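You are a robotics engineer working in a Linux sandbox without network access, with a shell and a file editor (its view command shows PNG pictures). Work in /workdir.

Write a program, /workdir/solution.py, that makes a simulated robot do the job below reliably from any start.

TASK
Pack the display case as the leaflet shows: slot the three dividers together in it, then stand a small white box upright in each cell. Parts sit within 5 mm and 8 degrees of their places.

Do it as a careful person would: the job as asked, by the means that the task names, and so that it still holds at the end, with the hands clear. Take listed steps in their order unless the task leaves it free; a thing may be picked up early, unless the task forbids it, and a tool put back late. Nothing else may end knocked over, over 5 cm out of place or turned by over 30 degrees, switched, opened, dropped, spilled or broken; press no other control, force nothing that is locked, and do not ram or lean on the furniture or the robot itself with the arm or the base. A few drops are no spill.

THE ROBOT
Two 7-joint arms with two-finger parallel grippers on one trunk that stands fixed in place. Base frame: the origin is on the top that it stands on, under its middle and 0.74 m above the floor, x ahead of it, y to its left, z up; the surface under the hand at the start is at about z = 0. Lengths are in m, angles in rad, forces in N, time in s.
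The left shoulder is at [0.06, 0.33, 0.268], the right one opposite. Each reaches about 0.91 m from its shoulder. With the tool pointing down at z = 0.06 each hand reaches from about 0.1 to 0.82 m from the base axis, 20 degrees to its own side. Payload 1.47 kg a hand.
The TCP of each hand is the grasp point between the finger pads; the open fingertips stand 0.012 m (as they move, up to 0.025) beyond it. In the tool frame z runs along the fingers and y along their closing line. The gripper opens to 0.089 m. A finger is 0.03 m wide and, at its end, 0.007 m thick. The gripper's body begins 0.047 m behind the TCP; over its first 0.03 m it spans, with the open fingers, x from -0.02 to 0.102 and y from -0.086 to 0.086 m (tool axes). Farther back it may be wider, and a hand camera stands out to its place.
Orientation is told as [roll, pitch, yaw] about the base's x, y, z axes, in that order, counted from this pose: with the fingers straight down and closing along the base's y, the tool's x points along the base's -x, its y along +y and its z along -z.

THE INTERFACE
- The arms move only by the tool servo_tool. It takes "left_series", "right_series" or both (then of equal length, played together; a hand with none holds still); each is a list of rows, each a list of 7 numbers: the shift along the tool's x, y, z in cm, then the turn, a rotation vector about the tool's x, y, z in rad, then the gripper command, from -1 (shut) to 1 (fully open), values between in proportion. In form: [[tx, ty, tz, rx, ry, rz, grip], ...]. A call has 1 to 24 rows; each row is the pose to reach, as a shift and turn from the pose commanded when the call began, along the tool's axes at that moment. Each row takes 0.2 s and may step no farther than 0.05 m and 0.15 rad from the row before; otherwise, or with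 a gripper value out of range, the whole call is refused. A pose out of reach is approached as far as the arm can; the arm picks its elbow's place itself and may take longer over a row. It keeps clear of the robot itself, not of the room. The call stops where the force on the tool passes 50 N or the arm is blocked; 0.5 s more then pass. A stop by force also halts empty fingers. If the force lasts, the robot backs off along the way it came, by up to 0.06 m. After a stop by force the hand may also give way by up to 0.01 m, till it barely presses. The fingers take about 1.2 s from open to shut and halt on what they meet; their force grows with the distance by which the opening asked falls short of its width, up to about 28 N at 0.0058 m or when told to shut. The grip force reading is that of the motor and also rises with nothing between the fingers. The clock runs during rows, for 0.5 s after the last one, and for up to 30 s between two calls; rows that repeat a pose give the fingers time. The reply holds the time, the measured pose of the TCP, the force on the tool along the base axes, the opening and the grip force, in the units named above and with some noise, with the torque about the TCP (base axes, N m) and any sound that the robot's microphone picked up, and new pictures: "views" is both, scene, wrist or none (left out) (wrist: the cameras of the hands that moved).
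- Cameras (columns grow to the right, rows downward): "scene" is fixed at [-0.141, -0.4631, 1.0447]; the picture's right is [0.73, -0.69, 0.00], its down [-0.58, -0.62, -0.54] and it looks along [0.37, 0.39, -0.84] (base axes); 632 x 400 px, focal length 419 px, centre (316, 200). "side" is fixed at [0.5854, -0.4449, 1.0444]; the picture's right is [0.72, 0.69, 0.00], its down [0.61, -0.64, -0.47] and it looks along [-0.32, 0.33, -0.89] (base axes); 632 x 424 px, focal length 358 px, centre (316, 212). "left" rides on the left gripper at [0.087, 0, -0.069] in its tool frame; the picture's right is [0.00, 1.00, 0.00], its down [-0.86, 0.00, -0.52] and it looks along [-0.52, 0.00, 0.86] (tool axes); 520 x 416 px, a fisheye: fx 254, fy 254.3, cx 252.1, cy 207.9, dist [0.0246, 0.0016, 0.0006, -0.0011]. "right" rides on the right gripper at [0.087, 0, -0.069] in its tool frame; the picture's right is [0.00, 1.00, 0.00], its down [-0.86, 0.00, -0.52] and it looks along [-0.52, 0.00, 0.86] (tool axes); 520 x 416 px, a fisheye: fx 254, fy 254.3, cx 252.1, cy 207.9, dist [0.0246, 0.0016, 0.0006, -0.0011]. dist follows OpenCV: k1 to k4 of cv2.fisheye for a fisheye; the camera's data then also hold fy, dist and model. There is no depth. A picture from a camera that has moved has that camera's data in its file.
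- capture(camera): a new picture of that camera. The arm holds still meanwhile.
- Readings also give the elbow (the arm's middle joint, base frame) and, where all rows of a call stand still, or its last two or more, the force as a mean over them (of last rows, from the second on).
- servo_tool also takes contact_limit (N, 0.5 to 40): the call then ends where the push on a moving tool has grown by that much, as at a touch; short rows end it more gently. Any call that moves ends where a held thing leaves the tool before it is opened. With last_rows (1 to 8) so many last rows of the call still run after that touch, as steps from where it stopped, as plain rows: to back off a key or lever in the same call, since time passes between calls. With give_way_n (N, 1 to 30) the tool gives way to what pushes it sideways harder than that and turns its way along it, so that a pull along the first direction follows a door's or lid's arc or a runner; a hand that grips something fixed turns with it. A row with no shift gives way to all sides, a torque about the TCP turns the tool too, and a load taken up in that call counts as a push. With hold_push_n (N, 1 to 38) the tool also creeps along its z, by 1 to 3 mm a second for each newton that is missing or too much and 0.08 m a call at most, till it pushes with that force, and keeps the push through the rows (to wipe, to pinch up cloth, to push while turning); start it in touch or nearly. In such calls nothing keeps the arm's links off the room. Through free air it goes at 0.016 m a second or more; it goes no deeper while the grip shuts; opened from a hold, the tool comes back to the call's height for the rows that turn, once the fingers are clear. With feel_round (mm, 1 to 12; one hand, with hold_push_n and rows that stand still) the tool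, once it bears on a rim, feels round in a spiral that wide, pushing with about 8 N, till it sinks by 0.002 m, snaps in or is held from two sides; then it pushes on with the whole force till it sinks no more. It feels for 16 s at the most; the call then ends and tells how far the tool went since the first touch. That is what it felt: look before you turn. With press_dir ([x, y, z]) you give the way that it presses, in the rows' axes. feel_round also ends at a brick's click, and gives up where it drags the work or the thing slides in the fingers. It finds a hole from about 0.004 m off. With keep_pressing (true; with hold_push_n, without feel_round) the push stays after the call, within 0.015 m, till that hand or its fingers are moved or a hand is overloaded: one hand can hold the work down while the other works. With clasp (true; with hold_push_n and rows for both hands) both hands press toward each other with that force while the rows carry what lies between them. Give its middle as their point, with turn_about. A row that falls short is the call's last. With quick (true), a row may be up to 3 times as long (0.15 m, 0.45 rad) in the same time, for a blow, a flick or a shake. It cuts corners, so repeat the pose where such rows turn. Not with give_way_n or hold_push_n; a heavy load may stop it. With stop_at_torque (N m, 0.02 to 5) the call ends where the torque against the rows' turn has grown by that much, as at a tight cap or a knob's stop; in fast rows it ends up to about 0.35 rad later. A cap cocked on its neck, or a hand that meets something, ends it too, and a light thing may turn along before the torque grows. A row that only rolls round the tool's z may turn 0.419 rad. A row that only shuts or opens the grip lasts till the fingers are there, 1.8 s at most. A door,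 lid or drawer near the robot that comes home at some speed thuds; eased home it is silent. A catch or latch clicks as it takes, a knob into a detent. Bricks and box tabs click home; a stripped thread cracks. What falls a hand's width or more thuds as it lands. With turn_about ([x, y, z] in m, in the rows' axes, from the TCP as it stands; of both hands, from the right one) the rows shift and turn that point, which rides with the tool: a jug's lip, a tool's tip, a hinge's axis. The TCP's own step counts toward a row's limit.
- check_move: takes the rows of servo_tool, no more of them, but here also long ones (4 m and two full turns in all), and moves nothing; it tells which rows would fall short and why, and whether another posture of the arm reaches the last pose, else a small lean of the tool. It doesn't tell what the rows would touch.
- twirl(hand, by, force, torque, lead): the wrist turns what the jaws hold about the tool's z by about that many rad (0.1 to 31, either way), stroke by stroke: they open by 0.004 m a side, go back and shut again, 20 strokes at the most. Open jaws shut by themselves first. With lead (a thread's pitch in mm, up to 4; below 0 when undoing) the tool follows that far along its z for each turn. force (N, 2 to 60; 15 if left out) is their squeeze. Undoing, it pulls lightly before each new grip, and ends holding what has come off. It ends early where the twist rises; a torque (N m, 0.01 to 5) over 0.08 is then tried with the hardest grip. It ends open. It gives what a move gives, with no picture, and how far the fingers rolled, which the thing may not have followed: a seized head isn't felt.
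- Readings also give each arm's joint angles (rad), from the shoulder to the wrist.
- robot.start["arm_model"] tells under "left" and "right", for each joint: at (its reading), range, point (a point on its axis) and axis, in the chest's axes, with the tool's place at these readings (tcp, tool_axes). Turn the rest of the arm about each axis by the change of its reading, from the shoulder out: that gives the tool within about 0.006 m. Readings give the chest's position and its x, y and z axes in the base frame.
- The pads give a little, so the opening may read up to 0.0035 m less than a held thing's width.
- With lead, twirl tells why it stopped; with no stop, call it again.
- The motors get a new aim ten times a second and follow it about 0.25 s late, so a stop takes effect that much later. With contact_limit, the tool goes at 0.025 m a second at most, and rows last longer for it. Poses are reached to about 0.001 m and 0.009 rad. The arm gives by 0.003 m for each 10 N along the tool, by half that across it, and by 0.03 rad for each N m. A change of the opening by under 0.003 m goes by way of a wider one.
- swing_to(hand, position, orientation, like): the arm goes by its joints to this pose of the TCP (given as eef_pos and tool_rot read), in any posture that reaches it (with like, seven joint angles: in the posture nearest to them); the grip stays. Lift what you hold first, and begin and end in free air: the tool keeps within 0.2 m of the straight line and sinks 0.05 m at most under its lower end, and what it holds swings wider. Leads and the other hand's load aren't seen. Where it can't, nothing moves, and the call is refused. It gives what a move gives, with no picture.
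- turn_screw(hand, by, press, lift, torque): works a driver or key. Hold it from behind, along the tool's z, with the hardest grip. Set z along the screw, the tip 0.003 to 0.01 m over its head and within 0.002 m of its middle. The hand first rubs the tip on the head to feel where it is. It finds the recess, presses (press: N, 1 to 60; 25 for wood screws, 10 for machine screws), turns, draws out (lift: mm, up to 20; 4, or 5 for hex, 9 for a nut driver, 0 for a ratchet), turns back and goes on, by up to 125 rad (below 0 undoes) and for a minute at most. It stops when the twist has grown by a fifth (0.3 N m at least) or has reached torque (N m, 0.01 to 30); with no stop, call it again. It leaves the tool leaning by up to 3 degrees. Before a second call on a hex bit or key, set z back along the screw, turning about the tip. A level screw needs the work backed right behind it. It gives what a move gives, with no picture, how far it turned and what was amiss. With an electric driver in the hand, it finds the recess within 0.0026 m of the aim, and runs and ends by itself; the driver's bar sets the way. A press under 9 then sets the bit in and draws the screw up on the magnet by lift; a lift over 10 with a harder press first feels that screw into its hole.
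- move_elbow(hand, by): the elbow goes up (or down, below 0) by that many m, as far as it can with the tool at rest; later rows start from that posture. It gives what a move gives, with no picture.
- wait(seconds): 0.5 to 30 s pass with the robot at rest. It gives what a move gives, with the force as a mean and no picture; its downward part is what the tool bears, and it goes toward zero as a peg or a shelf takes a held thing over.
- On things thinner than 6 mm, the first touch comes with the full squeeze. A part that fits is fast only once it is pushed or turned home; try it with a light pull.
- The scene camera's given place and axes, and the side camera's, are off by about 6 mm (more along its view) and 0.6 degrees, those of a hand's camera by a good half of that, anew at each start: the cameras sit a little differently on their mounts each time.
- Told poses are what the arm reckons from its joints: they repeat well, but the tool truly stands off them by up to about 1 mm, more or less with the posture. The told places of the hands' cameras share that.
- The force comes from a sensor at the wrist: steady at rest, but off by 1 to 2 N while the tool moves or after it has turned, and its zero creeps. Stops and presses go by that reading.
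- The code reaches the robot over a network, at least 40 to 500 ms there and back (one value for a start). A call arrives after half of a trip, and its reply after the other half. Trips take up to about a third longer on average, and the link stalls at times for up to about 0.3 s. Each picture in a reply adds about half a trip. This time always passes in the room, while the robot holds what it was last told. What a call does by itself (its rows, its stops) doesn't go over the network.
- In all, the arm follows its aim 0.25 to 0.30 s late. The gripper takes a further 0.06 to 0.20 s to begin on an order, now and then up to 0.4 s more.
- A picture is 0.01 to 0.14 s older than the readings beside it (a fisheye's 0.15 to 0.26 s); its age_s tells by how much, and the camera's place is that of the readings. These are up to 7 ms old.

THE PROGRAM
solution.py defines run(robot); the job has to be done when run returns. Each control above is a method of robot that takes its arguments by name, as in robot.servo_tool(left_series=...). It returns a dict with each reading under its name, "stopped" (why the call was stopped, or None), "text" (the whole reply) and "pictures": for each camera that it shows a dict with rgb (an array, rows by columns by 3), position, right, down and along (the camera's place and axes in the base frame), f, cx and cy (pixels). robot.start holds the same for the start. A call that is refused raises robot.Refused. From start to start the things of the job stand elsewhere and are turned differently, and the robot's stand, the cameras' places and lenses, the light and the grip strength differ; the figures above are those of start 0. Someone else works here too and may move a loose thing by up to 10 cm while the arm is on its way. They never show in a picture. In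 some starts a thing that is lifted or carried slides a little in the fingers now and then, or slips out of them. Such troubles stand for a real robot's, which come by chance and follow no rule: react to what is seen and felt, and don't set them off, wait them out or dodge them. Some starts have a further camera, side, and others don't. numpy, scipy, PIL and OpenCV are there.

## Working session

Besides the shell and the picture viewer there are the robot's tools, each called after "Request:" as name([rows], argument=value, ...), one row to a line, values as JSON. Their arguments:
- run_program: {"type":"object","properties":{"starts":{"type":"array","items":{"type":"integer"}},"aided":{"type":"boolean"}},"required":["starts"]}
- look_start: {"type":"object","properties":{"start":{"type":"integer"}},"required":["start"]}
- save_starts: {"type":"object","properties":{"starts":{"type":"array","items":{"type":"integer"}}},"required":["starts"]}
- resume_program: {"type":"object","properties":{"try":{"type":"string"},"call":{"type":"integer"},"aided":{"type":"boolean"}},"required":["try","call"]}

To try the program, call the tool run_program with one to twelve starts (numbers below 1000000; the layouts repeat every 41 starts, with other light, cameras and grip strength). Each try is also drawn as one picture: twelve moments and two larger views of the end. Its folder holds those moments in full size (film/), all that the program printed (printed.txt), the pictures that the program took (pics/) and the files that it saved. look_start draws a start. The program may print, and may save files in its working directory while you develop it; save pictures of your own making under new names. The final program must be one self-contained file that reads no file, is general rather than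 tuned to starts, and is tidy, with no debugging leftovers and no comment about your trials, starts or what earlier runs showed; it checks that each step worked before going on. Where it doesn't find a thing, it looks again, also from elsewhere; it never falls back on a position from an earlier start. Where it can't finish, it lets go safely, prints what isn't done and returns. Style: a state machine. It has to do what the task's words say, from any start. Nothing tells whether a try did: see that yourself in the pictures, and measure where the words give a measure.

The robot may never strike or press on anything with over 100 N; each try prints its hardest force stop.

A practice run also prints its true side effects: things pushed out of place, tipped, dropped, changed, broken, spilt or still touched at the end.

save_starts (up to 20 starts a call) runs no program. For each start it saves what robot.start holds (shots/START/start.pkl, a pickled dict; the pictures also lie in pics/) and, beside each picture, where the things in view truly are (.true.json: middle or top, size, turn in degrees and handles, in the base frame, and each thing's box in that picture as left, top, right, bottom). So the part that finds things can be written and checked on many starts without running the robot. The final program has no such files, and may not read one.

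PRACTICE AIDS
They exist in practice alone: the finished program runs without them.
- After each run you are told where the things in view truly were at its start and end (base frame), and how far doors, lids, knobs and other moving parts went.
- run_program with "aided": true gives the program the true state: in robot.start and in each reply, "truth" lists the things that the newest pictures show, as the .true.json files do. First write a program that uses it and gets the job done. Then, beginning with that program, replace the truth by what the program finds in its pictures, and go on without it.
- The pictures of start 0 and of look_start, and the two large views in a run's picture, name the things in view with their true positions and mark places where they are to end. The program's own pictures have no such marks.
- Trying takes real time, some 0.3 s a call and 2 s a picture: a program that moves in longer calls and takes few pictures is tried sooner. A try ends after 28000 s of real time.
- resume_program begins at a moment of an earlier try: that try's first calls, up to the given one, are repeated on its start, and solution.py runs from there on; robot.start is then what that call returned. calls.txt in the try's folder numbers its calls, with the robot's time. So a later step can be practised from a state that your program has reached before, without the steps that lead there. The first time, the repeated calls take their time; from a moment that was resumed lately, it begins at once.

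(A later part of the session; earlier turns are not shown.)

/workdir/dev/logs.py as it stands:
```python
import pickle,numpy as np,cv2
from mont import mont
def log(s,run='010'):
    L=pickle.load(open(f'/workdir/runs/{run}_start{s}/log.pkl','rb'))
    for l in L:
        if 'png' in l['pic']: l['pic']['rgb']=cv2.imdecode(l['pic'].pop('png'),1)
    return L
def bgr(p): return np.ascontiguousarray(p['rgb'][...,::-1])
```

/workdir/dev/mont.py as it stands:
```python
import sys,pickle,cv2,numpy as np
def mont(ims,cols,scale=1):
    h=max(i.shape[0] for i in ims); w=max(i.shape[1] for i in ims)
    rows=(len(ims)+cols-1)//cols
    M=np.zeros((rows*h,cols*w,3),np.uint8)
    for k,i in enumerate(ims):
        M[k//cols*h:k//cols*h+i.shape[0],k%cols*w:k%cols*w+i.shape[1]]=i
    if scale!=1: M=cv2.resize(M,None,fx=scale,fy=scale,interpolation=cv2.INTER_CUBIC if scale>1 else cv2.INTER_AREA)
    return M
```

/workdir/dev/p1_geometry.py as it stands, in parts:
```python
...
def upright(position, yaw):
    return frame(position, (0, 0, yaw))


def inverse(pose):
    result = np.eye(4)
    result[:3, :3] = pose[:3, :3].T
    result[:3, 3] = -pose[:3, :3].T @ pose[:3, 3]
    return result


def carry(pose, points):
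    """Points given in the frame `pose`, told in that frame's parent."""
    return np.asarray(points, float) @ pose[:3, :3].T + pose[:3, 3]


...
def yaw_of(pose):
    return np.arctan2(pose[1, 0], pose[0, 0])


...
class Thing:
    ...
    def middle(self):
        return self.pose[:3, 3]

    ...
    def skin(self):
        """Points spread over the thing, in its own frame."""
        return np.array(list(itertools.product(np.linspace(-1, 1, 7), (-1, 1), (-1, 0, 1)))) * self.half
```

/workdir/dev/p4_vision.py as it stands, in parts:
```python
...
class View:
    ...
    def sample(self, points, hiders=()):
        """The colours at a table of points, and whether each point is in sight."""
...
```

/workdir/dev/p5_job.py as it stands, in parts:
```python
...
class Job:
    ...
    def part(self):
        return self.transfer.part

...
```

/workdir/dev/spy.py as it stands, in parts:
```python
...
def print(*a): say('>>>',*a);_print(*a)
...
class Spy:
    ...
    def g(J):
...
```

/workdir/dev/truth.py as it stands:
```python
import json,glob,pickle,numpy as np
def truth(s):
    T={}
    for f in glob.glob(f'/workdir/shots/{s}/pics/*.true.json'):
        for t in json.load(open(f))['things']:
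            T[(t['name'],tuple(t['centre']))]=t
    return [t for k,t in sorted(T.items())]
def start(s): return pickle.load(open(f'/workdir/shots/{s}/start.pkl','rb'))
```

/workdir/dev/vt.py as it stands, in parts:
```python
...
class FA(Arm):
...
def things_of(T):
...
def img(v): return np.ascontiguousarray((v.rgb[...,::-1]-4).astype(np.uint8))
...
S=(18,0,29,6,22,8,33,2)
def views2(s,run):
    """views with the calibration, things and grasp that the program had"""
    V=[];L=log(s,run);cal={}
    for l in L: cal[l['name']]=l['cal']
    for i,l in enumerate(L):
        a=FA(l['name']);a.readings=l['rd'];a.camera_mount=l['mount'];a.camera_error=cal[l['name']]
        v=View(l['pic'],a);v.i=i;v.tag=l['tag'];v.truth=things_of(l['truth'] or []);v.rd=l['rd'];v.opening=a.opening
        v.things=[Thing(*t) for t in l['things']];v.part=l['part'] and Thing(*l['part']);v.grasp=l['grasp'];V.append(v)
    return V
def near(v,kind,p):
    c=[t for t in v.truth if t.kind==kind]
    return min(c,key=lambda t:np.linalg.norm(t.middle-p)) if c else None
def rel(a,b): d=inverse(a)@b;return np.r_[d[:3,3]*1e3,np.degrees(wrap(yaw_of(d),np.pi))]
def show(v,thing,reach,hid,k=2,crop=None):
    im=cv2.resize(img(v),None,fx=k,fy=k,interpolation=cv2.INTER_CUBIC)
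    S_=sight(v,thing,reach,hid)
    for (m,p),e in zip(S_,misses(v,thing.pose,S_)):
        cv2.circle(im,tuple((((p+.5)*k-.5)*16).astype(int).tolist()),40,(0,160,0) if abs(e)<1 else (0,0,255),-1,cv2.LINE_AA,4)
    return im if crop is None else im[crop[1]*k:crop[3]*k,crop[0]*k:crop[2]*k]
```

View /workdir/v/s1.png

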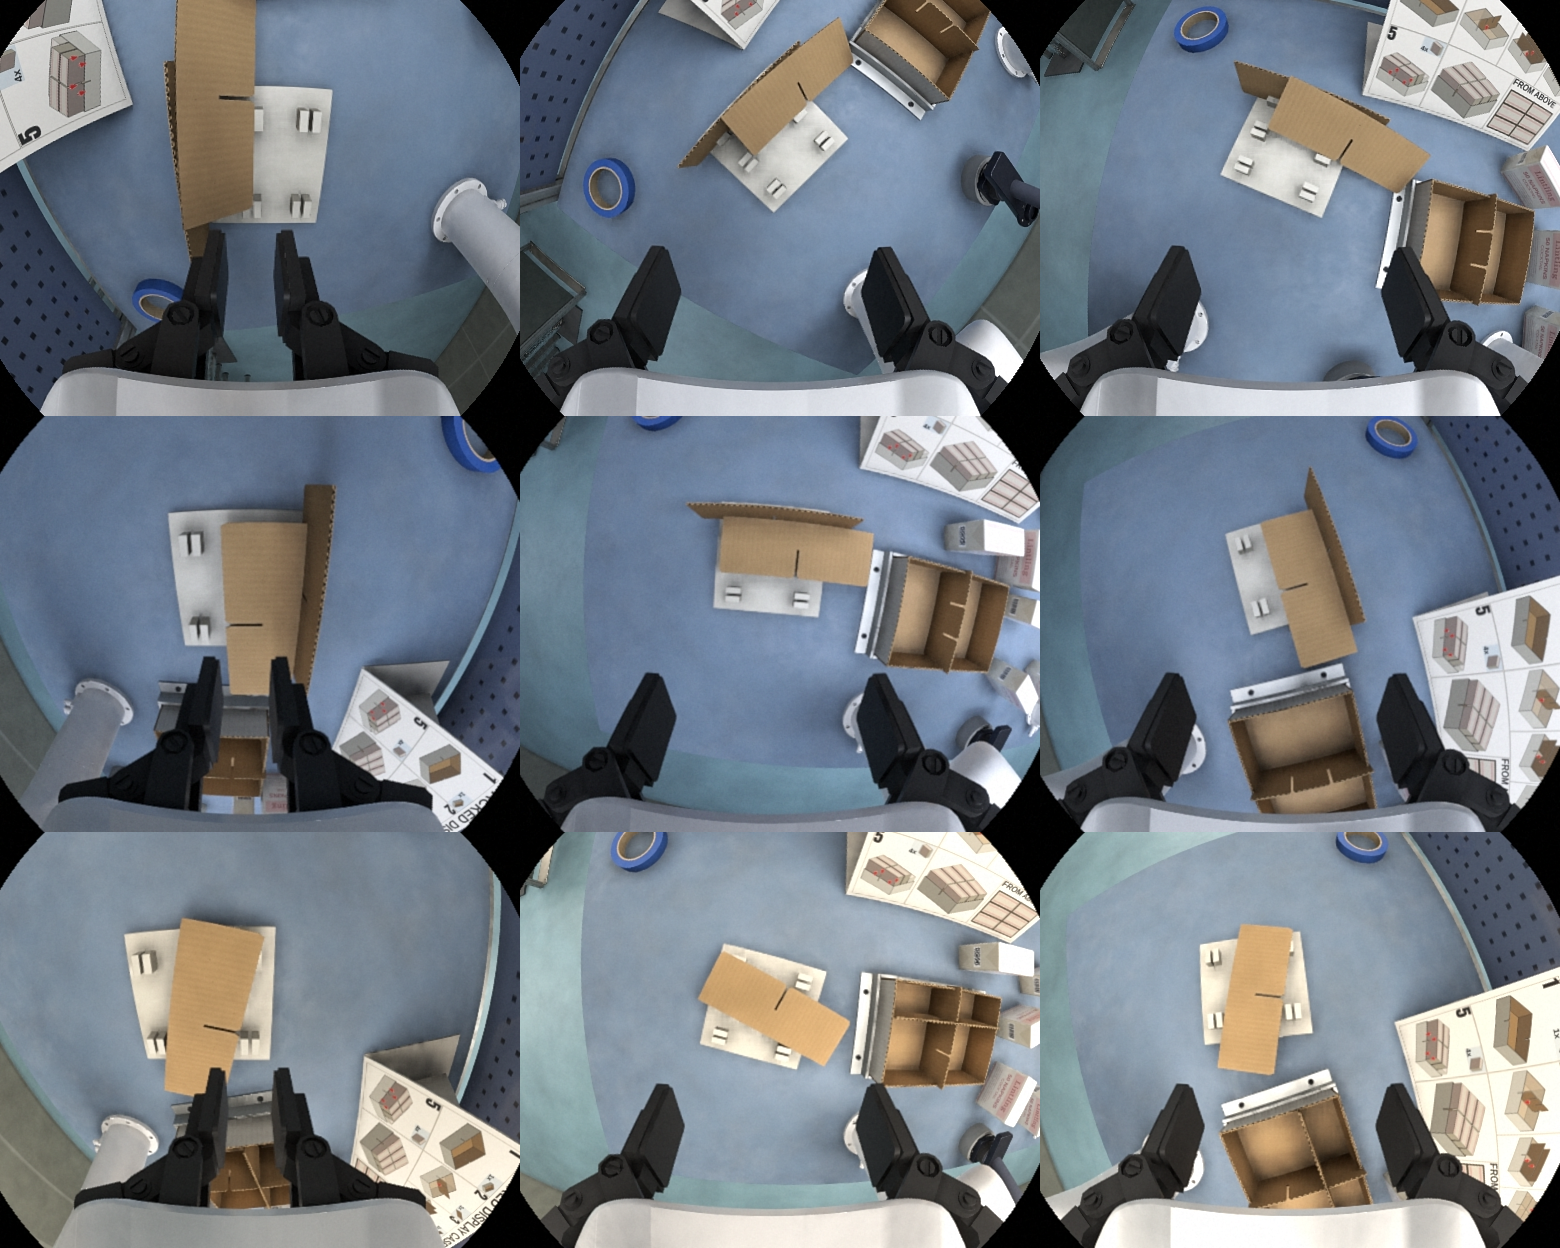

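```bash
cd /workdir/runs; head -32 013_start47/out.txt | cut -c1-170 | sed 's/the force on the tool changed by as much as//'; echo; head -18 013_start44/out.txt | cut -c1-170| sed 's/the force on the tool changed by as much as//'; for s in 56 70 54 74; do echo == $s; grep -E "calib|verify" 013_start$s/out.txt | cut -c1-170; done
```

```text
118 #17 calibrate_cameras [ 0.1 -0.8 -0.6 -2.3  0.6  4.  -8.7] [-0.8 -4.2  4.2 -3.1  0.7  2.5 -3.7] [284.9 -49.1  40. ] -89.89
118 #17 find_parts [('ca', 285, -49), ('le', 589, -28), ('sh', 191, 314), ('lo', 253, 319), ('lo', 314, 324), ('bo', 213, -276), ('bo', 93, -204), ('bo', 449, -157), ('bo
118 #17 choose the short divider left cost 2.0 lean 0.4 off 5 [190.9 313.8] 
150 #17 choose the short divider left cost 2.1 lean 0.4 off 5 [190.9 313.8] 
150 #17 choose the short divider left cost 2.5 lean -0.2 off 54 [190.9 313.8] 
>>> Setback: the short divider is not under the hand
180 #19 choose the short divider left cost 2.4 lean -0.2 off 54 [191.8 308.7] 
   hold #24 0.75 [-3.4  0.2 -2.5 -2.  -1.1]
   stop row 6 (left hand):  w [342.4 -50.  128.6] F [0.3, 1.4, 0.0] M [0.12, 0.08, -0.23]
   hold #27 0.66 [-4.   0.  -2.8 -1.8 -1. ]
>>> The short divider stopped 39 mm short.
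   hold #28 0.75 [-3.9  0.1 -2.9 -1.8 -1.1]
   stop row 7 (left hand):  w [342.7 -50.2 127.8] F [0.2, 1.5, 0.2] M [0.1, 0.14, -0.25]
   hold #29 0.70 [-3.2  0.1 -2.5 -1.8 -1.1]
>>> The short divider stopped 38 mm short.
   hold #30 0.72 [ 1.   0.3 -0.6 -2.6 -1.1]
   hold #31 0.66 [  0.4  -0.7  -4.  -10.    0.6]
   hold #32 0.70 [-3.9 -0.5 -2.7 -1.4  0.3]
   hold #33 0.72 [ 1.1  0.4 -0.6 -2.6 -1.1]
   hold #34 0.71 [-3.1  0.2 -2.5 -1.9 -1.1]
   stop row 8 (left hand):  w [343.5 -49.8 123.7] F [0.0, 0.1, 0.1] M [-0.03, -0.01, 0.01]
   hold #35 0.73 [-6.   0.1 -4.2  1.  -1.1]
>>> The short divider stopped 35 mm short.
   hold #36 0.70 [-9.8  0.1 -6.   1.6 -1.1]
   hold #37 0.72 [-7.5  0.1 -5.   1.2 -1.1]
   hold #38 0.67 [-2.3  0.1 -2.6  0.1 -1. ]
   hold #39 0.71 [-3.6  0.1 -3.3  0.2 -1. ]
   hold #40 0.73 [-3.3  0.1 -3.1  0.3 -1.1]
   stop row 12 (left hand):   [342.1 -52.8 154.9] F [-0.1, -0.1, 0.0] M [0.02, -0.01, 0.0]
   hold #41 0.68 [-0.7  0.2 -2.   1.2 -1.1]
>>> The short divider stopped 66 mm short.
   hold #42 0.72 [-8.1  0.3 -5.5  2.7 -1. ]

119 #15 calibrate_cameras [ -2.3   0.9   1.5  -7.5   0.8  -0.3 -10.4] [ 1.4  1.6 -3.9  1.7 -1.5 -4.  -4.5] [ 285.  -249.4   40. ] -89.88
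119 #15 find_parts [('ca', 285, -249), ('le', 526, -248), ('sh', 134, 100), ('lo', 190, 74), ('lo', 246, 48), ('bo', 120, -182), ('bo', 523, -694), ('bo', 522, -533), ('b
119 #15 choose the short divider right cost 0.1 lean 0.0 off 0 [133.5  99.9] 
   stop row 5 (right hand):   [ 286.4 -250.   125.6] F [-0.6, 0.0, 0.3] M [-0.05, -0.01, -0.02]
>>> The short divider stopped 41 mm short.
   stop row 5 (right hand):   [ 286.4 -249.3  126.2] F [-0.3, -0.2, 0.5] M [0.01, 0.02, -0.01]
>>> The short divider stopped 42 mm short.
   stop row 5 (right hand):   [ 286.3 -250.7  125.5] F [-0.3, 0.1, 0.7] M [-0.01, 0.02, -0.01]
>>> The short divider stopped 41 mm short.
   stop row 19 (right hand):  [ 285.6 -248.6   84.4] F [-0.3, 0.1, 0.8] M [-0.03, 0.08, 0.01]
   337 #31 verify seen [ 0.   1.3  0.  -0.2] true [0. 0. 0. 0.] 0 div [ 1.3 -0.2]
337 #31 choose the far long divider right cost 0.5 lean 0.0 off -30 [189.9  74.1] 
   stop row 10 (right hand):  [ 314.7 -219.8  155.4] F [0.1, -0.6, -0.2] M [0.02, 0.02, 0.0]
>>> The far long divider stopped 70 mm short.
   stop row 18 (right hand):  [ 315.2 -219.6   85.2] F [0.2, 0.0, 0.0] M [0.07, 0.05, 0.0]
   443 #41 verify seen [-0.  -0.3  0.  -0.4] true [0.  0.5 0.  0. ] 0 div [ 1.3 -0. ] [-0.3 -0.4]
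443 #41 choose the near long divider right cost 0.7 lean 0.0 off -30 [246.3  48.2] 
   stop row 19 (right hand):  [ 258.4 -219.6   85.9] F [-0.2, -0.3, 0.3] M [0.02, -0.02, -0.01]
== 56
108 #15 calibrate_cameras [-0.8  2.   1.  -2.3  4.1  4.3 -3.6] [ 3.  -0.7 -3.2 -0.1  0.9  1.7 -1.6] [ 284.3 -249.8   40. ] -89.8
   229 #24 verify seen [ 0.  -1.  -0.   0.2] true [0. 0. 0. 0.] 0 div [-1.   0.2]
   331 #32 verify seen [ 0.  -1.1 -0.   0. ] true [ 0.  -0.5  0.   0. ] 0 div [-1.6  0.1] [-1.1  0. ]
   406 #40 verify seen [ 0.  -0.8 -0.   0.1] true [0.  0.5 0.  0. ] 0 div [-1.6  0. ] [-0.5  0.1] [-0.8  0.1]
   490 #48 verify seen [-0.3 -0.8 -0.   0.1] true [-1.  -1.   0.5  0. ] 0 div [-1.6  0. ] [-0.5  0.1] [-0.7  0.1]
   582 #58 verify seen [-1.  -0.4 -0.  -0.2] true [-3.  -1.   0.5  0. ] 0 div [-1.7  0.1] [-0.5  0.1] [-0.4  0.4]
   654 #66 verify seen [-0.6 -2.4 -0.  -0.4] true [-1.  -2.   0.5  0. ] 0 div [-1.4  0.1] [-0.4  0. ] [-0.4 -0.2]
   736 #74 verify seen [ 1.9 -0.3 -0.   0. ] true [0.  1.  0.5 0. ] 0 div [-0.9  0.1] [-1.3 -0.3] [-0.1  5.8]
   3116 #328 verify seen [ 0.1 -1.7 -0.   1.9] true [ 0.  -2.   0.5  2. ] 0 div [-0.9  0.1] [-1.  0.] [-0.4  0.6]
   3190 #337 verify seen [ 0.  -0.4 -0.   0.3] true [0.  1.  0.5 0. ] 0 div [-0.9  0.1] [-1.  0.] [-0.6  2.8]
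== 70
106 #15 calibrate_cameras [ 1.1  0.7  1.4 -0.4  1.6  2.3 -4.3] [ 1.6 -2.  -3.7  0.2 -1.  -0.4 -1.8] [ 285.1 -249.6   40. ] -89.82
   225 #24 verify seen [ 0.  -1.1  0.   0.2] true [-1.  0.  0.  0.] 0 div [-1.1  0.2]
   318 #32 verify seen [ 0.  -0.6  0.   0.1] true [0.  0.5 0.  0. ] 0 div [-1.6  0.1] [-0.6  0.1]
   386 #40 verify seen [-0.  -1.1  0.  -0.1] true [0.  0.5 0.  0. ] 0 div [-1.9 -0. ] [-0.8  0. ] [-1.1 -0.1]
   454 #48 verify seen [-0.5 -0.7  0.   0.3] true [ 0.  -1.   0.5  0. ] 0 div [-2.3  0.1] [-0.7 -0.2] [-1.4 -0.2]
   520 #56 verify seen [-0.9 -1.3  0.  -0.3] true [-1.  -1.   0.5  0. ] 0 div [-1.8  0.1] [-0.7 -0.2] [-1.5 -0.2]
   595 #64 verify seen [ 0.1 -0.8  0.  -0. ] true [ 0.  -1.   0.5  0. ] 0 div [-2.   0.1] [-0.4 -0.1] [-1.2  0.1]
   671 #72 verify seen [ 0.4 -0.1  0.  -0.2] true [1.  0.  0.5 0. ] 0 div [-1.7  0.2] [-0.4 -0.4] [-1.2  0.1]
   734 #80 verify seen [-0.6  0.1  0.  -0.2] true [-1.   1.   0.5  0. ] 0 div [-1.7  0.2] [-0.4 -0.5] [-1.3  0. ]
   2823 #315 verify seen [-2.3  1.5  0.   0.9] true [-2.   1.   0.5  1. ] 0 div [-1.7  0.2] [-0.4 -0.5] [-1.4  0.1]
== 54
140 #17 calibrate_cameras [ 2.5 -2.4  2.6 -0.9 -2.3  0.8 -5.2] [ 3.   0.5  0.3 -4.8  1.9  1.5 -2.7] [286.4 -49.2  40. ] -89.82
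   258 #25 verify seen [ 0.   0.9 -0.  -0.2] true [0. 0. 0. 0.] 0 div [ 0.9 -0.2]
   506 #47 verify seen [ 0.   0.1 -0.   0.1] true [1.  0.5 0.  0. ] 0 div [1.1 0. ] [0.1 0.1]
   634 #56 verify seen [-0.  -2.  -0.  -0.6] true [ 1.  -0.5  0.   0. ] 0 div [0.4 0. ] [-1.7  0.2] [-2.  -0.6]
   731 #64 verify seen [ 1.  -0.8 -0.   0.4] true [ 0.  -1.   0.5  0. ] 0 div [0.1 0.1] [-1.8  0.2] [-1.8 -0.3]
   826 #72 verify seen [ 0.5 -0.2 -0.  -0.1] true [0.  0.  0.5 0. ] 0 div [0.3 0.2] [-1.8  0.2] [-1.9 -0.2]
   923 #81 verify seen [ 0.   0.2 -0.  -0.8] true [-0.   1.   0.5 -1. ] 0 div [0.3 0.2] [-1.4  0.2] [-1.9 -0.5]
   1024 #91 verify seen [-0.8 -1.7 -0.   0.3] true [-1.  -2.   0.5  0. ] 0 div [0.3 0.2] [-0.8  0.2] [-1.9 -0.5]
   1108 #99 verify seen [-0.9 -0.4 -0.  -1.1] true [-1.   0.   0.5 -1. ] 0 div [0.3 0.2] [-1.1 -0.7] [-2.  -0.8]
   1212 #109 verify seen [ 0.7  1.  -0.  -0.4] true [2.  1.  0.5 0. ] 0 div [0.3 0.2] [-0.9  0.6] [-2.  -0.8]
== 74
128 #17 calibrate_cameras [-3.6 -1.2  1.9 -5.   1.2  1.6 -6.9] [ 0.5  2.8 -7.5  1.8  0.8 -1.4 -2.8] [285.2 150.7  40. ] -89.92
   237 #25 verify seen [-0.   0.4  0.   0. ] true [0. 0. 0. 0.] 0 div [0.4 0. ]
   313 #33 verify seen [-0.   0.1  0.   0.1] true [1.  0.5 0.  0. ] 0 div [1.2 0.1] [0.1 0.1]
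   407 #41 verify seen [-0.   1.8  0.   0.2] true [0.  0.5 0.  0. ] 0 div [1.2 0.1] [0.1 0. ] [1.8 0.2]
   479 #49 verify seen [0.6 0.5 0.  0.5] true [0.  0.  0.5 0. ] 0 div [0.2 0.1] [-0.1  0.1] [1.8 0.2]
   654 #68 verify seen [0.3 0.7 0.  0.7] true [-1.   0.   0.5  1. ] 0 div [-0.3 -0. ] [-0.2  1.1] [1.9 0.2]
   724 #76 verify seen [0.2 1.7 0.  0.4] true [-1.   1.   0.5  0. ] 0 div [-0.2  0. ] [ 0.1 -0.1] [ 1.9 -0. ]
   788 #84 verify seen [0.1 1.6 0.  0.4] true [-1.   1.   0.5  0. ] 0 div [0.3 0. ] [0.2 0.2] [ 1.9 -0. ]
   864 #92 verify seen [1.1 0.7 0.  0.7] true [1.  0.  0.5 1. ] 0 div [0.3 0. ] [ 0.3 -0.1] [1.9 0.7]
   930 #100 verify seen [1.  1.8 0.  0.2] true [0.  1.  0.5 0. ] 0 div [0.3 0. ] [ 0.3 -0.1] [1.9 0.7]
```

```bash
cd /workdir/dev; grep -A14 "734 #80 choose" ../runs/013_start70/out.txt | cut -c1-170 | sed 's/the force on the tool changed by as much as//'; cat > t_i1.py <<'E'
from vt import *
import gc
ims=[]
for s,lim in ((70,95),(56,84),(54,200),(74,200),(79,200),(41,200),(44,45),(47,30)):
    V=views2(s,'013',lim)
    for u,v,w,x in zip(V,V[1:],V[2:],V[3:]):
        if v.tag=='align' and w.tag=='insert':
            P=v.tool@inverse(w.grasp);t=near(v,v.part.kind,P[:3,3]);c=[k for k in w.things if k.kind=='case'][0];tc=near(v,'case',c.middle)
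            if tc: last=tc
            bad=x.tag=='align'
            if t and bad: print(s,v.i,v.arm.name[0],v.part.kind[:3],'head',round(np.degrees(yaw_of(v.tool))),'part true-est',(t.middle-P[:3,3])*1e3,'case true-est',(last.middle-c.middle)[:2]*1e3,'true in case',rel(last.pose,t.pose)[[0,1,3]],t.tilt,[rel(last.pose,d.pose)[[1,3]] for d in v.truth if 'long' in d.kind and d.middle[2]<.05])
            if (s,v.i) in ((70,86),(70,87),(56,80),(56,81)): ims.append(img(w))
    if s==47: ims+=[img(V[i]) for i in(18,19,22,26)]
    del V;gc.collect()
cv2.imwrite('/workdir/v/i1.png',mont(ims,3))
E
sed -i 's/def views2(s,run):/def views2(s,run,lim=None):/; s/V=\[\];L=log(s,run);cal={}/V=[];L=log(s,run,lim);cal={}/' vt.py; sed -i "s/def log(s,run='010'):/def log(s,run='010',lim=None):/; s/log.pkl','rb'))$/log.pkl','rb'))[:lim]/" logs.py; python t_i1.py | awk '{$1=$1};1' | sed 's/array//g'
```

```text
734 #80 choose the middle right box right cost 2.1 lean 0.4 off -25 [  89.2 -460. ] 
   hold #85 0.61 [-0.7  0.  -1.3 -2.8 -0.4]
   hold #86 0.61 [-1.7  0.  -1.5 -3.6 -0.4]
   hold #87 0.62 [-1.5  0.1 -1.4 -3.4 -0.5]
   stop row 5 (right hand):   [ 285.4 -286.4  209.3] F [0.0, 0.0, 1.1] M [0.1, 0.07, -0.01]
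   hold #88 0.60 [-2.1 -0.  -1.8 -4.5 -0.3]
>>> The middle right box stopped 85 mm short.
   hold #89 0.59 [-1.8  0.1 -1.1 -3.5 -0.6]
   stop row 4 (right hand):   [ 284.4 -287.8  209.2] F [0.2, 0.2, 0.2] M [0.02, 0.07, -0.01]
   hold #90 0.63 [-1.7 -0.  -2.1 -3.8 -0.3]
>>> The middle right box stopped 84 mm short.
   hold #91 0.62 [-1.4  0.1 -1.4 -3.3 -0.4]
   hold #92 0.62 [-1.3  0.1 -1.4 -3.5 -0.4]
   stop row 5 (right hand):   [ 286.5 -286.1  209.1] F [-0.1, -0.3, 0.6] M [0.06, 0.02, 0.01]
   hold #93 0.62 [-2.3 -0.  -1.9 -4.5 -0.4]
70 87 r box head -89 part true-est [ 0.81 1.37 -0.28] case true-est [-0.36 0.14] true in case [60. 1. 1.] 3 [([29., 0.]), ([-28., 0.])]
70 89 r box head -89 part true-est [ 0.6 1.49 -0.4 ] case true-est [-0.36 0.14] true in case [60. 0. 1.] 3 [([29., 0.]), ([-28., 0.])]
70 92 r box head -90 part true-est [ 0.29 1.96 -0.45] case true-est [-0.36 0.14] true in case [59. 1. 0.] 4 [([29., 0.]), ([-28., 0.])]
56 54 r box head 90 part true-est [-0.07 1.06 -0.3 ] case true-est [ 0.97 -1.93] true in case [58. 56. 0.] 1 [([29., 0.]), ([-28., 0.])]
56 81 r box head 93 part true-est [-0.78 0.7 1.59] case true-est [-0.29 -0.35] true in case [-62. -4. 3.] 2 [([29., 0.]), ([-28., 0.])]
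54 33 l lon head -89 part true-est [ 0.86 -6.77 -0.11] case true-est [0.27 2.14] true in case [ 8. 29. 0.] 0 []
54 39 l lon head -90 part true-est [ 0.57 -7.66 -0.31] case true-est [0.86 0.32] true in case [ 2. 28. 0.] 0 []
54 87 r box head 90 part true-est [-0.74 -0.06 0.54] case true-est [-1.47 -1. ] true in case [ 60. -57. 0.] 0 [([-29., 0.]), ([28., 0.])]
54 105 r box head 90 part true-est [-1.27 -1.23 0.2 ] case true-est [-1.48 0.82] true in case [64. -2. -1.] 1 [([-29., 0.]), ([29., 0.])]
74 55 r box head 91 part true-est [ 0.16 0.33 -0.21] case true-est [ 0.4 -1.95] true in case [59. 57. 1.] 0 [([-28., 0.]), ([29., 0.])]
74 57 r box head 91 part true-est [ 0.29 -0.02 -0.36] case true-est [ 0.33 -1.61] true in case [59. 57. 1.] 0 [([-28., 0.]), ([29., 0.])]
74 60 r box head 91 part true-est [-0.41 -0.11 -0.44] case true-est [ 0.3 -2.74] true in case [59. 57. 1.] 1 [([-28., 0.]), ([29., 0.])]
74 63 r box head 91 part true-est [ 0.17 -0.36 -0.45] case true-est [ 0.16 -1.86] true in case [59. 56. 1.] 0 [([-28., 0.]), ([29., 0.])]
79 90 r box head 90 part true-est [ 0.01 0.81 -0.63] case true-est [ 0.52 -0.75] true in case [59. 2. 0.] 0 [([29., 0.]), ([-27., 0.])]
41 79 r box head 90 part true-est [-0.27 0.14 0.56] case true-est [-0.18 -0.71] true in case [-62. 1. 0.] 0 [([-29., 0.]), ([28., 0.])]
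44 21 r sho head 0 part true-est [ 1.09 -0.75 0.65] case true-est [-0.89 -0.21] true in case [ 0. 2. -90.] 0 []
44 23 r sho head 0 part true-est [ 0.86 -0.59 0.06] case true-est [ 0.08 -0.57] true in case [ 0. 1. -90.] 0 []
44 26 r sho head 0 part true-est [ 0.3 -0.09 0.07] case true-est [-0.08 -0.84] true in case [ 1. 0. 90.] 0 []
44 37 r lon head 90 part true-est [0.38 0.94 0.23] case true-est [-0.04 0.26] true in case [-1. 29. 0.] 0 []
47 26 l sho head 1 part true-est [-9.65 -2.41 5.58] case true-est [ 0.21 -0.45] true in case [ 2. -9. -89.] 2 []
```

View /workdir/v/i1.png

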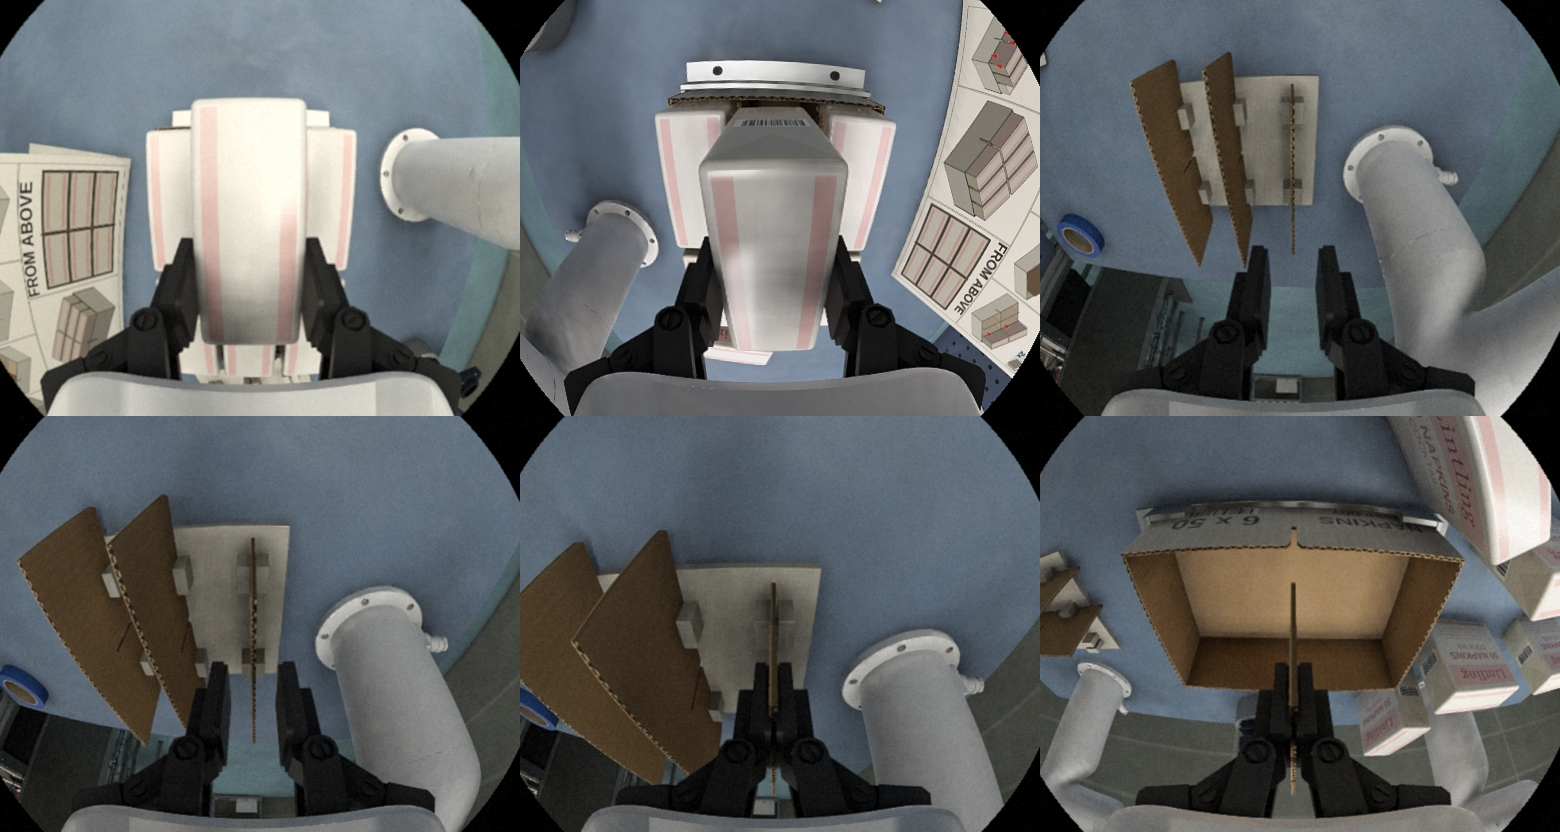

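```bash
cd /workdir/dev; cat > t_r1.py <<'E'
from vt import *
import gc
def rect(v,P,w,h,k=4,plane='xz'):
    X,Z=np.meshgrid(np.arange(-w,w,1e-3/k),np.arange(h,-h,-1e-3/k))
    pts=np.dstack([X,0*X,Z]) if plane=='xz' else np.dstack([X,Z,0*X])
    im=np.ascontiguousarray(np.clip((v.sample(carry(P,pts))[0][...,::-1]/255)**.7*255,0,255).astype(np.uint8))
    for x in range(-120,121,10):
        c=int((x+w*1e3)*k);cv2.line(im,(c,0),(c,8 if x%50 else 18),(0,0,255))
    for z in range(-100,101,10):
        c=int((h*1e3-z)*k);cv2.line(im,(0,c),(8 if z%50 else 18,c),(0,0,255))
    return im
if __name__=='__main__':
    best=[]
    for s in (47,54,56,70,44,41,63):
        V=views2(s,'013',20)
        for v in V[:15]:
            t=near(v,'short divider',np.zeros(3))
            if not t: continue
            e=carry(inverse(t.pose),v.eye);seen=v.sample(carry(t.pose,t.skin())[None])[1].mean()
            if e[1]<0 and seen>.95: best.append((-e[1]/np.linalg.norm(e)**2,rect(v,t.pose,.125,.055)))
        del V;gc.collect()
    best.sort(key=lambda b:-b[0]);print([b[0] for b in best[:3]])
    ims=[b[1] for b in best[:2]]
    V=views2(42,'013',50)
    ims.append(rect(V[40],upright((.307,.549,.033),np.radians(-116)),.125,.055,plane='xy'))
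    ims.append(rect(V[38],upright((.306,.573,.030),np.radians(-103)),.125,.1,plane='xy'))
    cv2.imwrite('/workdir/v/r1.png',np.hstack([np.vstack(ims[:3]),np.vstack([ims[3],np.zeros((520,1000,3),np.uint8)])]))
E
python t_r1.py
cat > t_sl.py <<'E'
from vt import *
import pickle,glob
rows=[]
for f in sorted(glob.glob('/workdir/runs/01[23]_*/log.pkl')):
    L=pickle.load(open(f,'rb'));g=None
    for u,l,w in zip(L,L[1:],L[2:]):
        a=FA(l['name']);a.readings=l['rd'];T=a.pose
        if not l['part']: continue
        c=[t for t in things_of(l['truth'] or []) if t.kind==l['part'][0]]
        if not c: continue
        t=min(c,key=lambda t:np.linalg.norm(t.middle-T[:3,3]+(0,0,.05)))
        if l['tag']=='grip' and w['tag']=='lift': F=inverse(T)@upright(T[:3,3],yaw_of(T));g=carry(inverse(T@F),t.middle);lean=np.arcsin(T[2,0])
        if l['tag']=='align' and u['tag']=='lift' and g is not None:
            d=(carry(inverse(T@F),t.middle)-g)*1e3
            rows.append(1)
            if np.abs(d).max()>1.6 or t.tilt>1: print(f[14:25],t.kind[:3],'off %.0f lean %.1f'%(-g[0]*1e3,lean),d.round(),t.tilt)
print(len(rows))
E
python t_sl.py | awk '{$1=$1};1'
```

```text
[np.float64(1.540155634638708), np.float64(0.96216017322097), np.float64(0.35966655084922583)]
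012_start18 lon off 30 lean -0.0 [ 1. -2. -3.] 3
012_start18 box off -0 lean 0.0 [-0. -1. -8.] 1
012_start18 box off -1 lean -0.0 [-2. -1. 0.] 0
012_start18 box off -0 lean 0.0 [-0. 1. -6.] 0
012_start18 box off 1 lean 0.0 [ -1. 2. -13.] 0
012_start2/ lon off 30 lean 0.0 [ 1. 1. -3.] 0
012_start2/ box off 1 lean -0.0 [ 1. 0. -6.] 0
012_start2/ box off -2 lean -0.0 [ 0. 1. -9.] 2
012_start2/ box off -0 lean -0.0 [-1. 1. -9.] 0
012_start2/ box off -1 lean -0.0 [-0. 0. -2.] 1
013_start41 sho off 4 lean -0.2 [ 2. -0. 0.] 0
013_start41 lon off 32 lean -0.0 [ 2. -0. 0.] 0
013_start54 box off 1 lean -0.0 [-1. 2. -0.] 0
013_start54 box off 0 lean -0.0 [-1. 2. -0.] 1
013_start63 box off -0 lean 0.0 [ 0. -2. 0.] 0
013_start63 box off -1 lean -0.0 [ -0. -1. -12.] 0
013_start68 sho off 0 lean 0.0 [ 0. 0. -6.] 1
013_start74 box off 0 lean -0.0 [-1. 0. -7.] 0
013_start79 box off 1 lean 0.0 [2. 1. 0.] 0
109
```

View /workdir/v/r1.png

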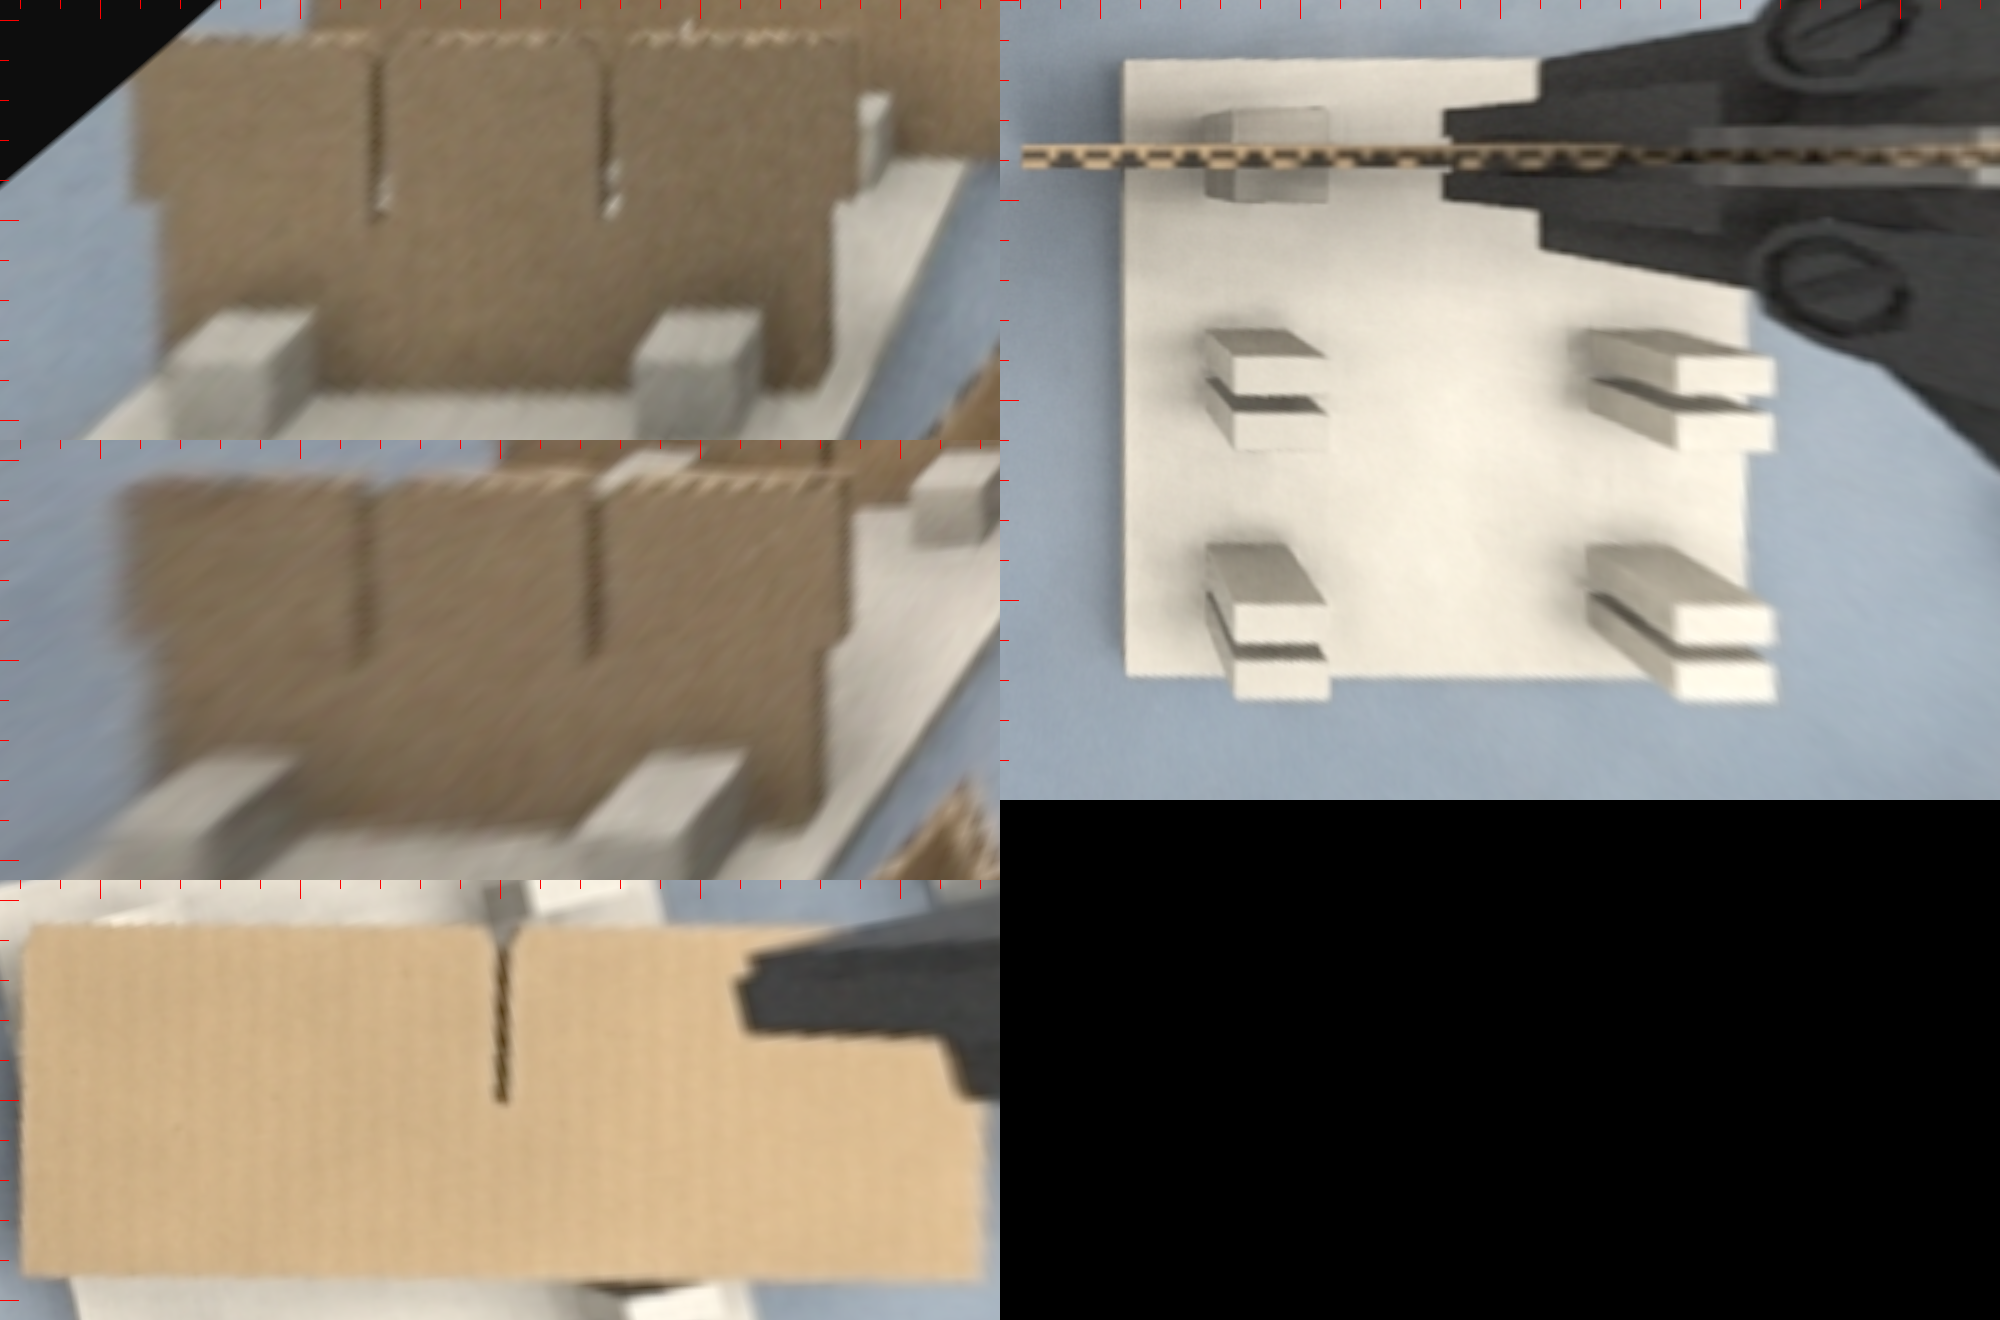

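```bash
cd /workdir/dev; cat > mk_pick.py <<'E'
# keeps, per pick, the pictures from approach to first insert
import pickle,glob,sys,os
os.makedirs('/workdir/data',exist_ok=True)
for f in sorted(glob.glob(f'/workdir/runs/{sys.argv[1]}_*/log.pkl')):
    L=pickle.load(open(f,'rb'));out=[]
    for i in range(3,len(L)-1):
        if [l['tag'] for l in L[i-2:i+2]]==['approach','grip','grip','lift']:
            j=i+1
            while j+1<len(L) and L[j+1]['tag']=='align': j+=1
            out.append(list(range(i-2,j+1)))
    pickle.dump(out[:9],open('/workdir/data/picks_'+f.split('/')[3]+'.pkl','wb'))
E
python mk_pick.py '01[23]'; cat > t_p1.py <<'E'
from vt import *
import pickle,glob,gc
def picks(pat='013*'):
    for f in sorted(glob.glob(f'/workdir/data/picks_{pat}.pkl')):
        run,s=f[-30:].split('picks_')[1][:-4].split('_start');P=pickle.load(open(f,'rb'))
        V=views2(s,run,P[-1][-1]+2)
        for p in P: yield s,[V[i] for i in p+[p[-1]+1]]
        del V;gc.collect()
def err(P,v,kind):
    t=near(v,kind,P[:3,3]);F=upright(P[:3,3],yaw_of(v.tool));return (inverse(F)@t.pose)[:3,3]*1e3
if __name__=='__main__':
  for s,W in picks():
    k=W[0].part.kind;g=W[3].grasp
    e=[err(W[i+1].part.pose,W[i],k)[0] for i in range(3)]
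    h=err(W[-2].tool@inverse(W[-1].grasp),W[-2],k) if W[-1].grasp is not None else np.zeros(3)
    if np.abs(e).max()>1.5 or abs(h[0])>1.5: print(s,W[2].i,k[:3],'lean %.1f off %.0f'%(np.arcsin(g[2,0]),g[0,3]*np.sign(g[0,0])*1e3),np.round(e,1),h.round(1))
E
python t_p1.py
```

```text
41 20 sho lean -0.2 off 3 [-1.3 -1.4 -1.8] [-1.1 -1.9 -0.1]
44 52 box lean 0.0 off 1 [-0.   1.   1.6] [1.8 0.7 0.3]
47 22 sho lean -0.2 off 54 [ -5.8 -12.3 -12.2] [-9.7 -2.2  5.6]
54 28 lon lean -0.0 off 31 [-0.4 -0.3 -0.7] [ 6.8  0.8 -0.1]
54 84 box lean 0.0 off 0 [-1.6 -1.1 -0.8] [-0.1  0.7  0.5]
56 61 box lean -0.0 off 1 [0.9 1.3 1.9] [1.7 0.3 0.7]
79 55 box lean 0.0 off -0 [-1.3 -1.3 -1.5] [ 0.3 -0.   0.1]
```

```bash
cd /workdir/dev; cat > t_c1.py <<'E'
from vt import *
ims=[]
for s,i in ((74,60),(56,54),(54,33),(54,87)):
    V=views2(s,'013',i+2);v=V[i];w=V[i+1]
    c=[t for t in w.things if t.kind=='case'][0]
    hid=[h for h in v.things if h.packed]+[Thing(v.part.kind,v.tool@inverse(w.grasp))]
    ims.append(show(v,c,.002,hid,3,(100,0,420,200)))
cv2.imwrite('/workdir/v/c1.png',mont(ims,2))
E
python t_c1.py
```

```text
(no output)
```

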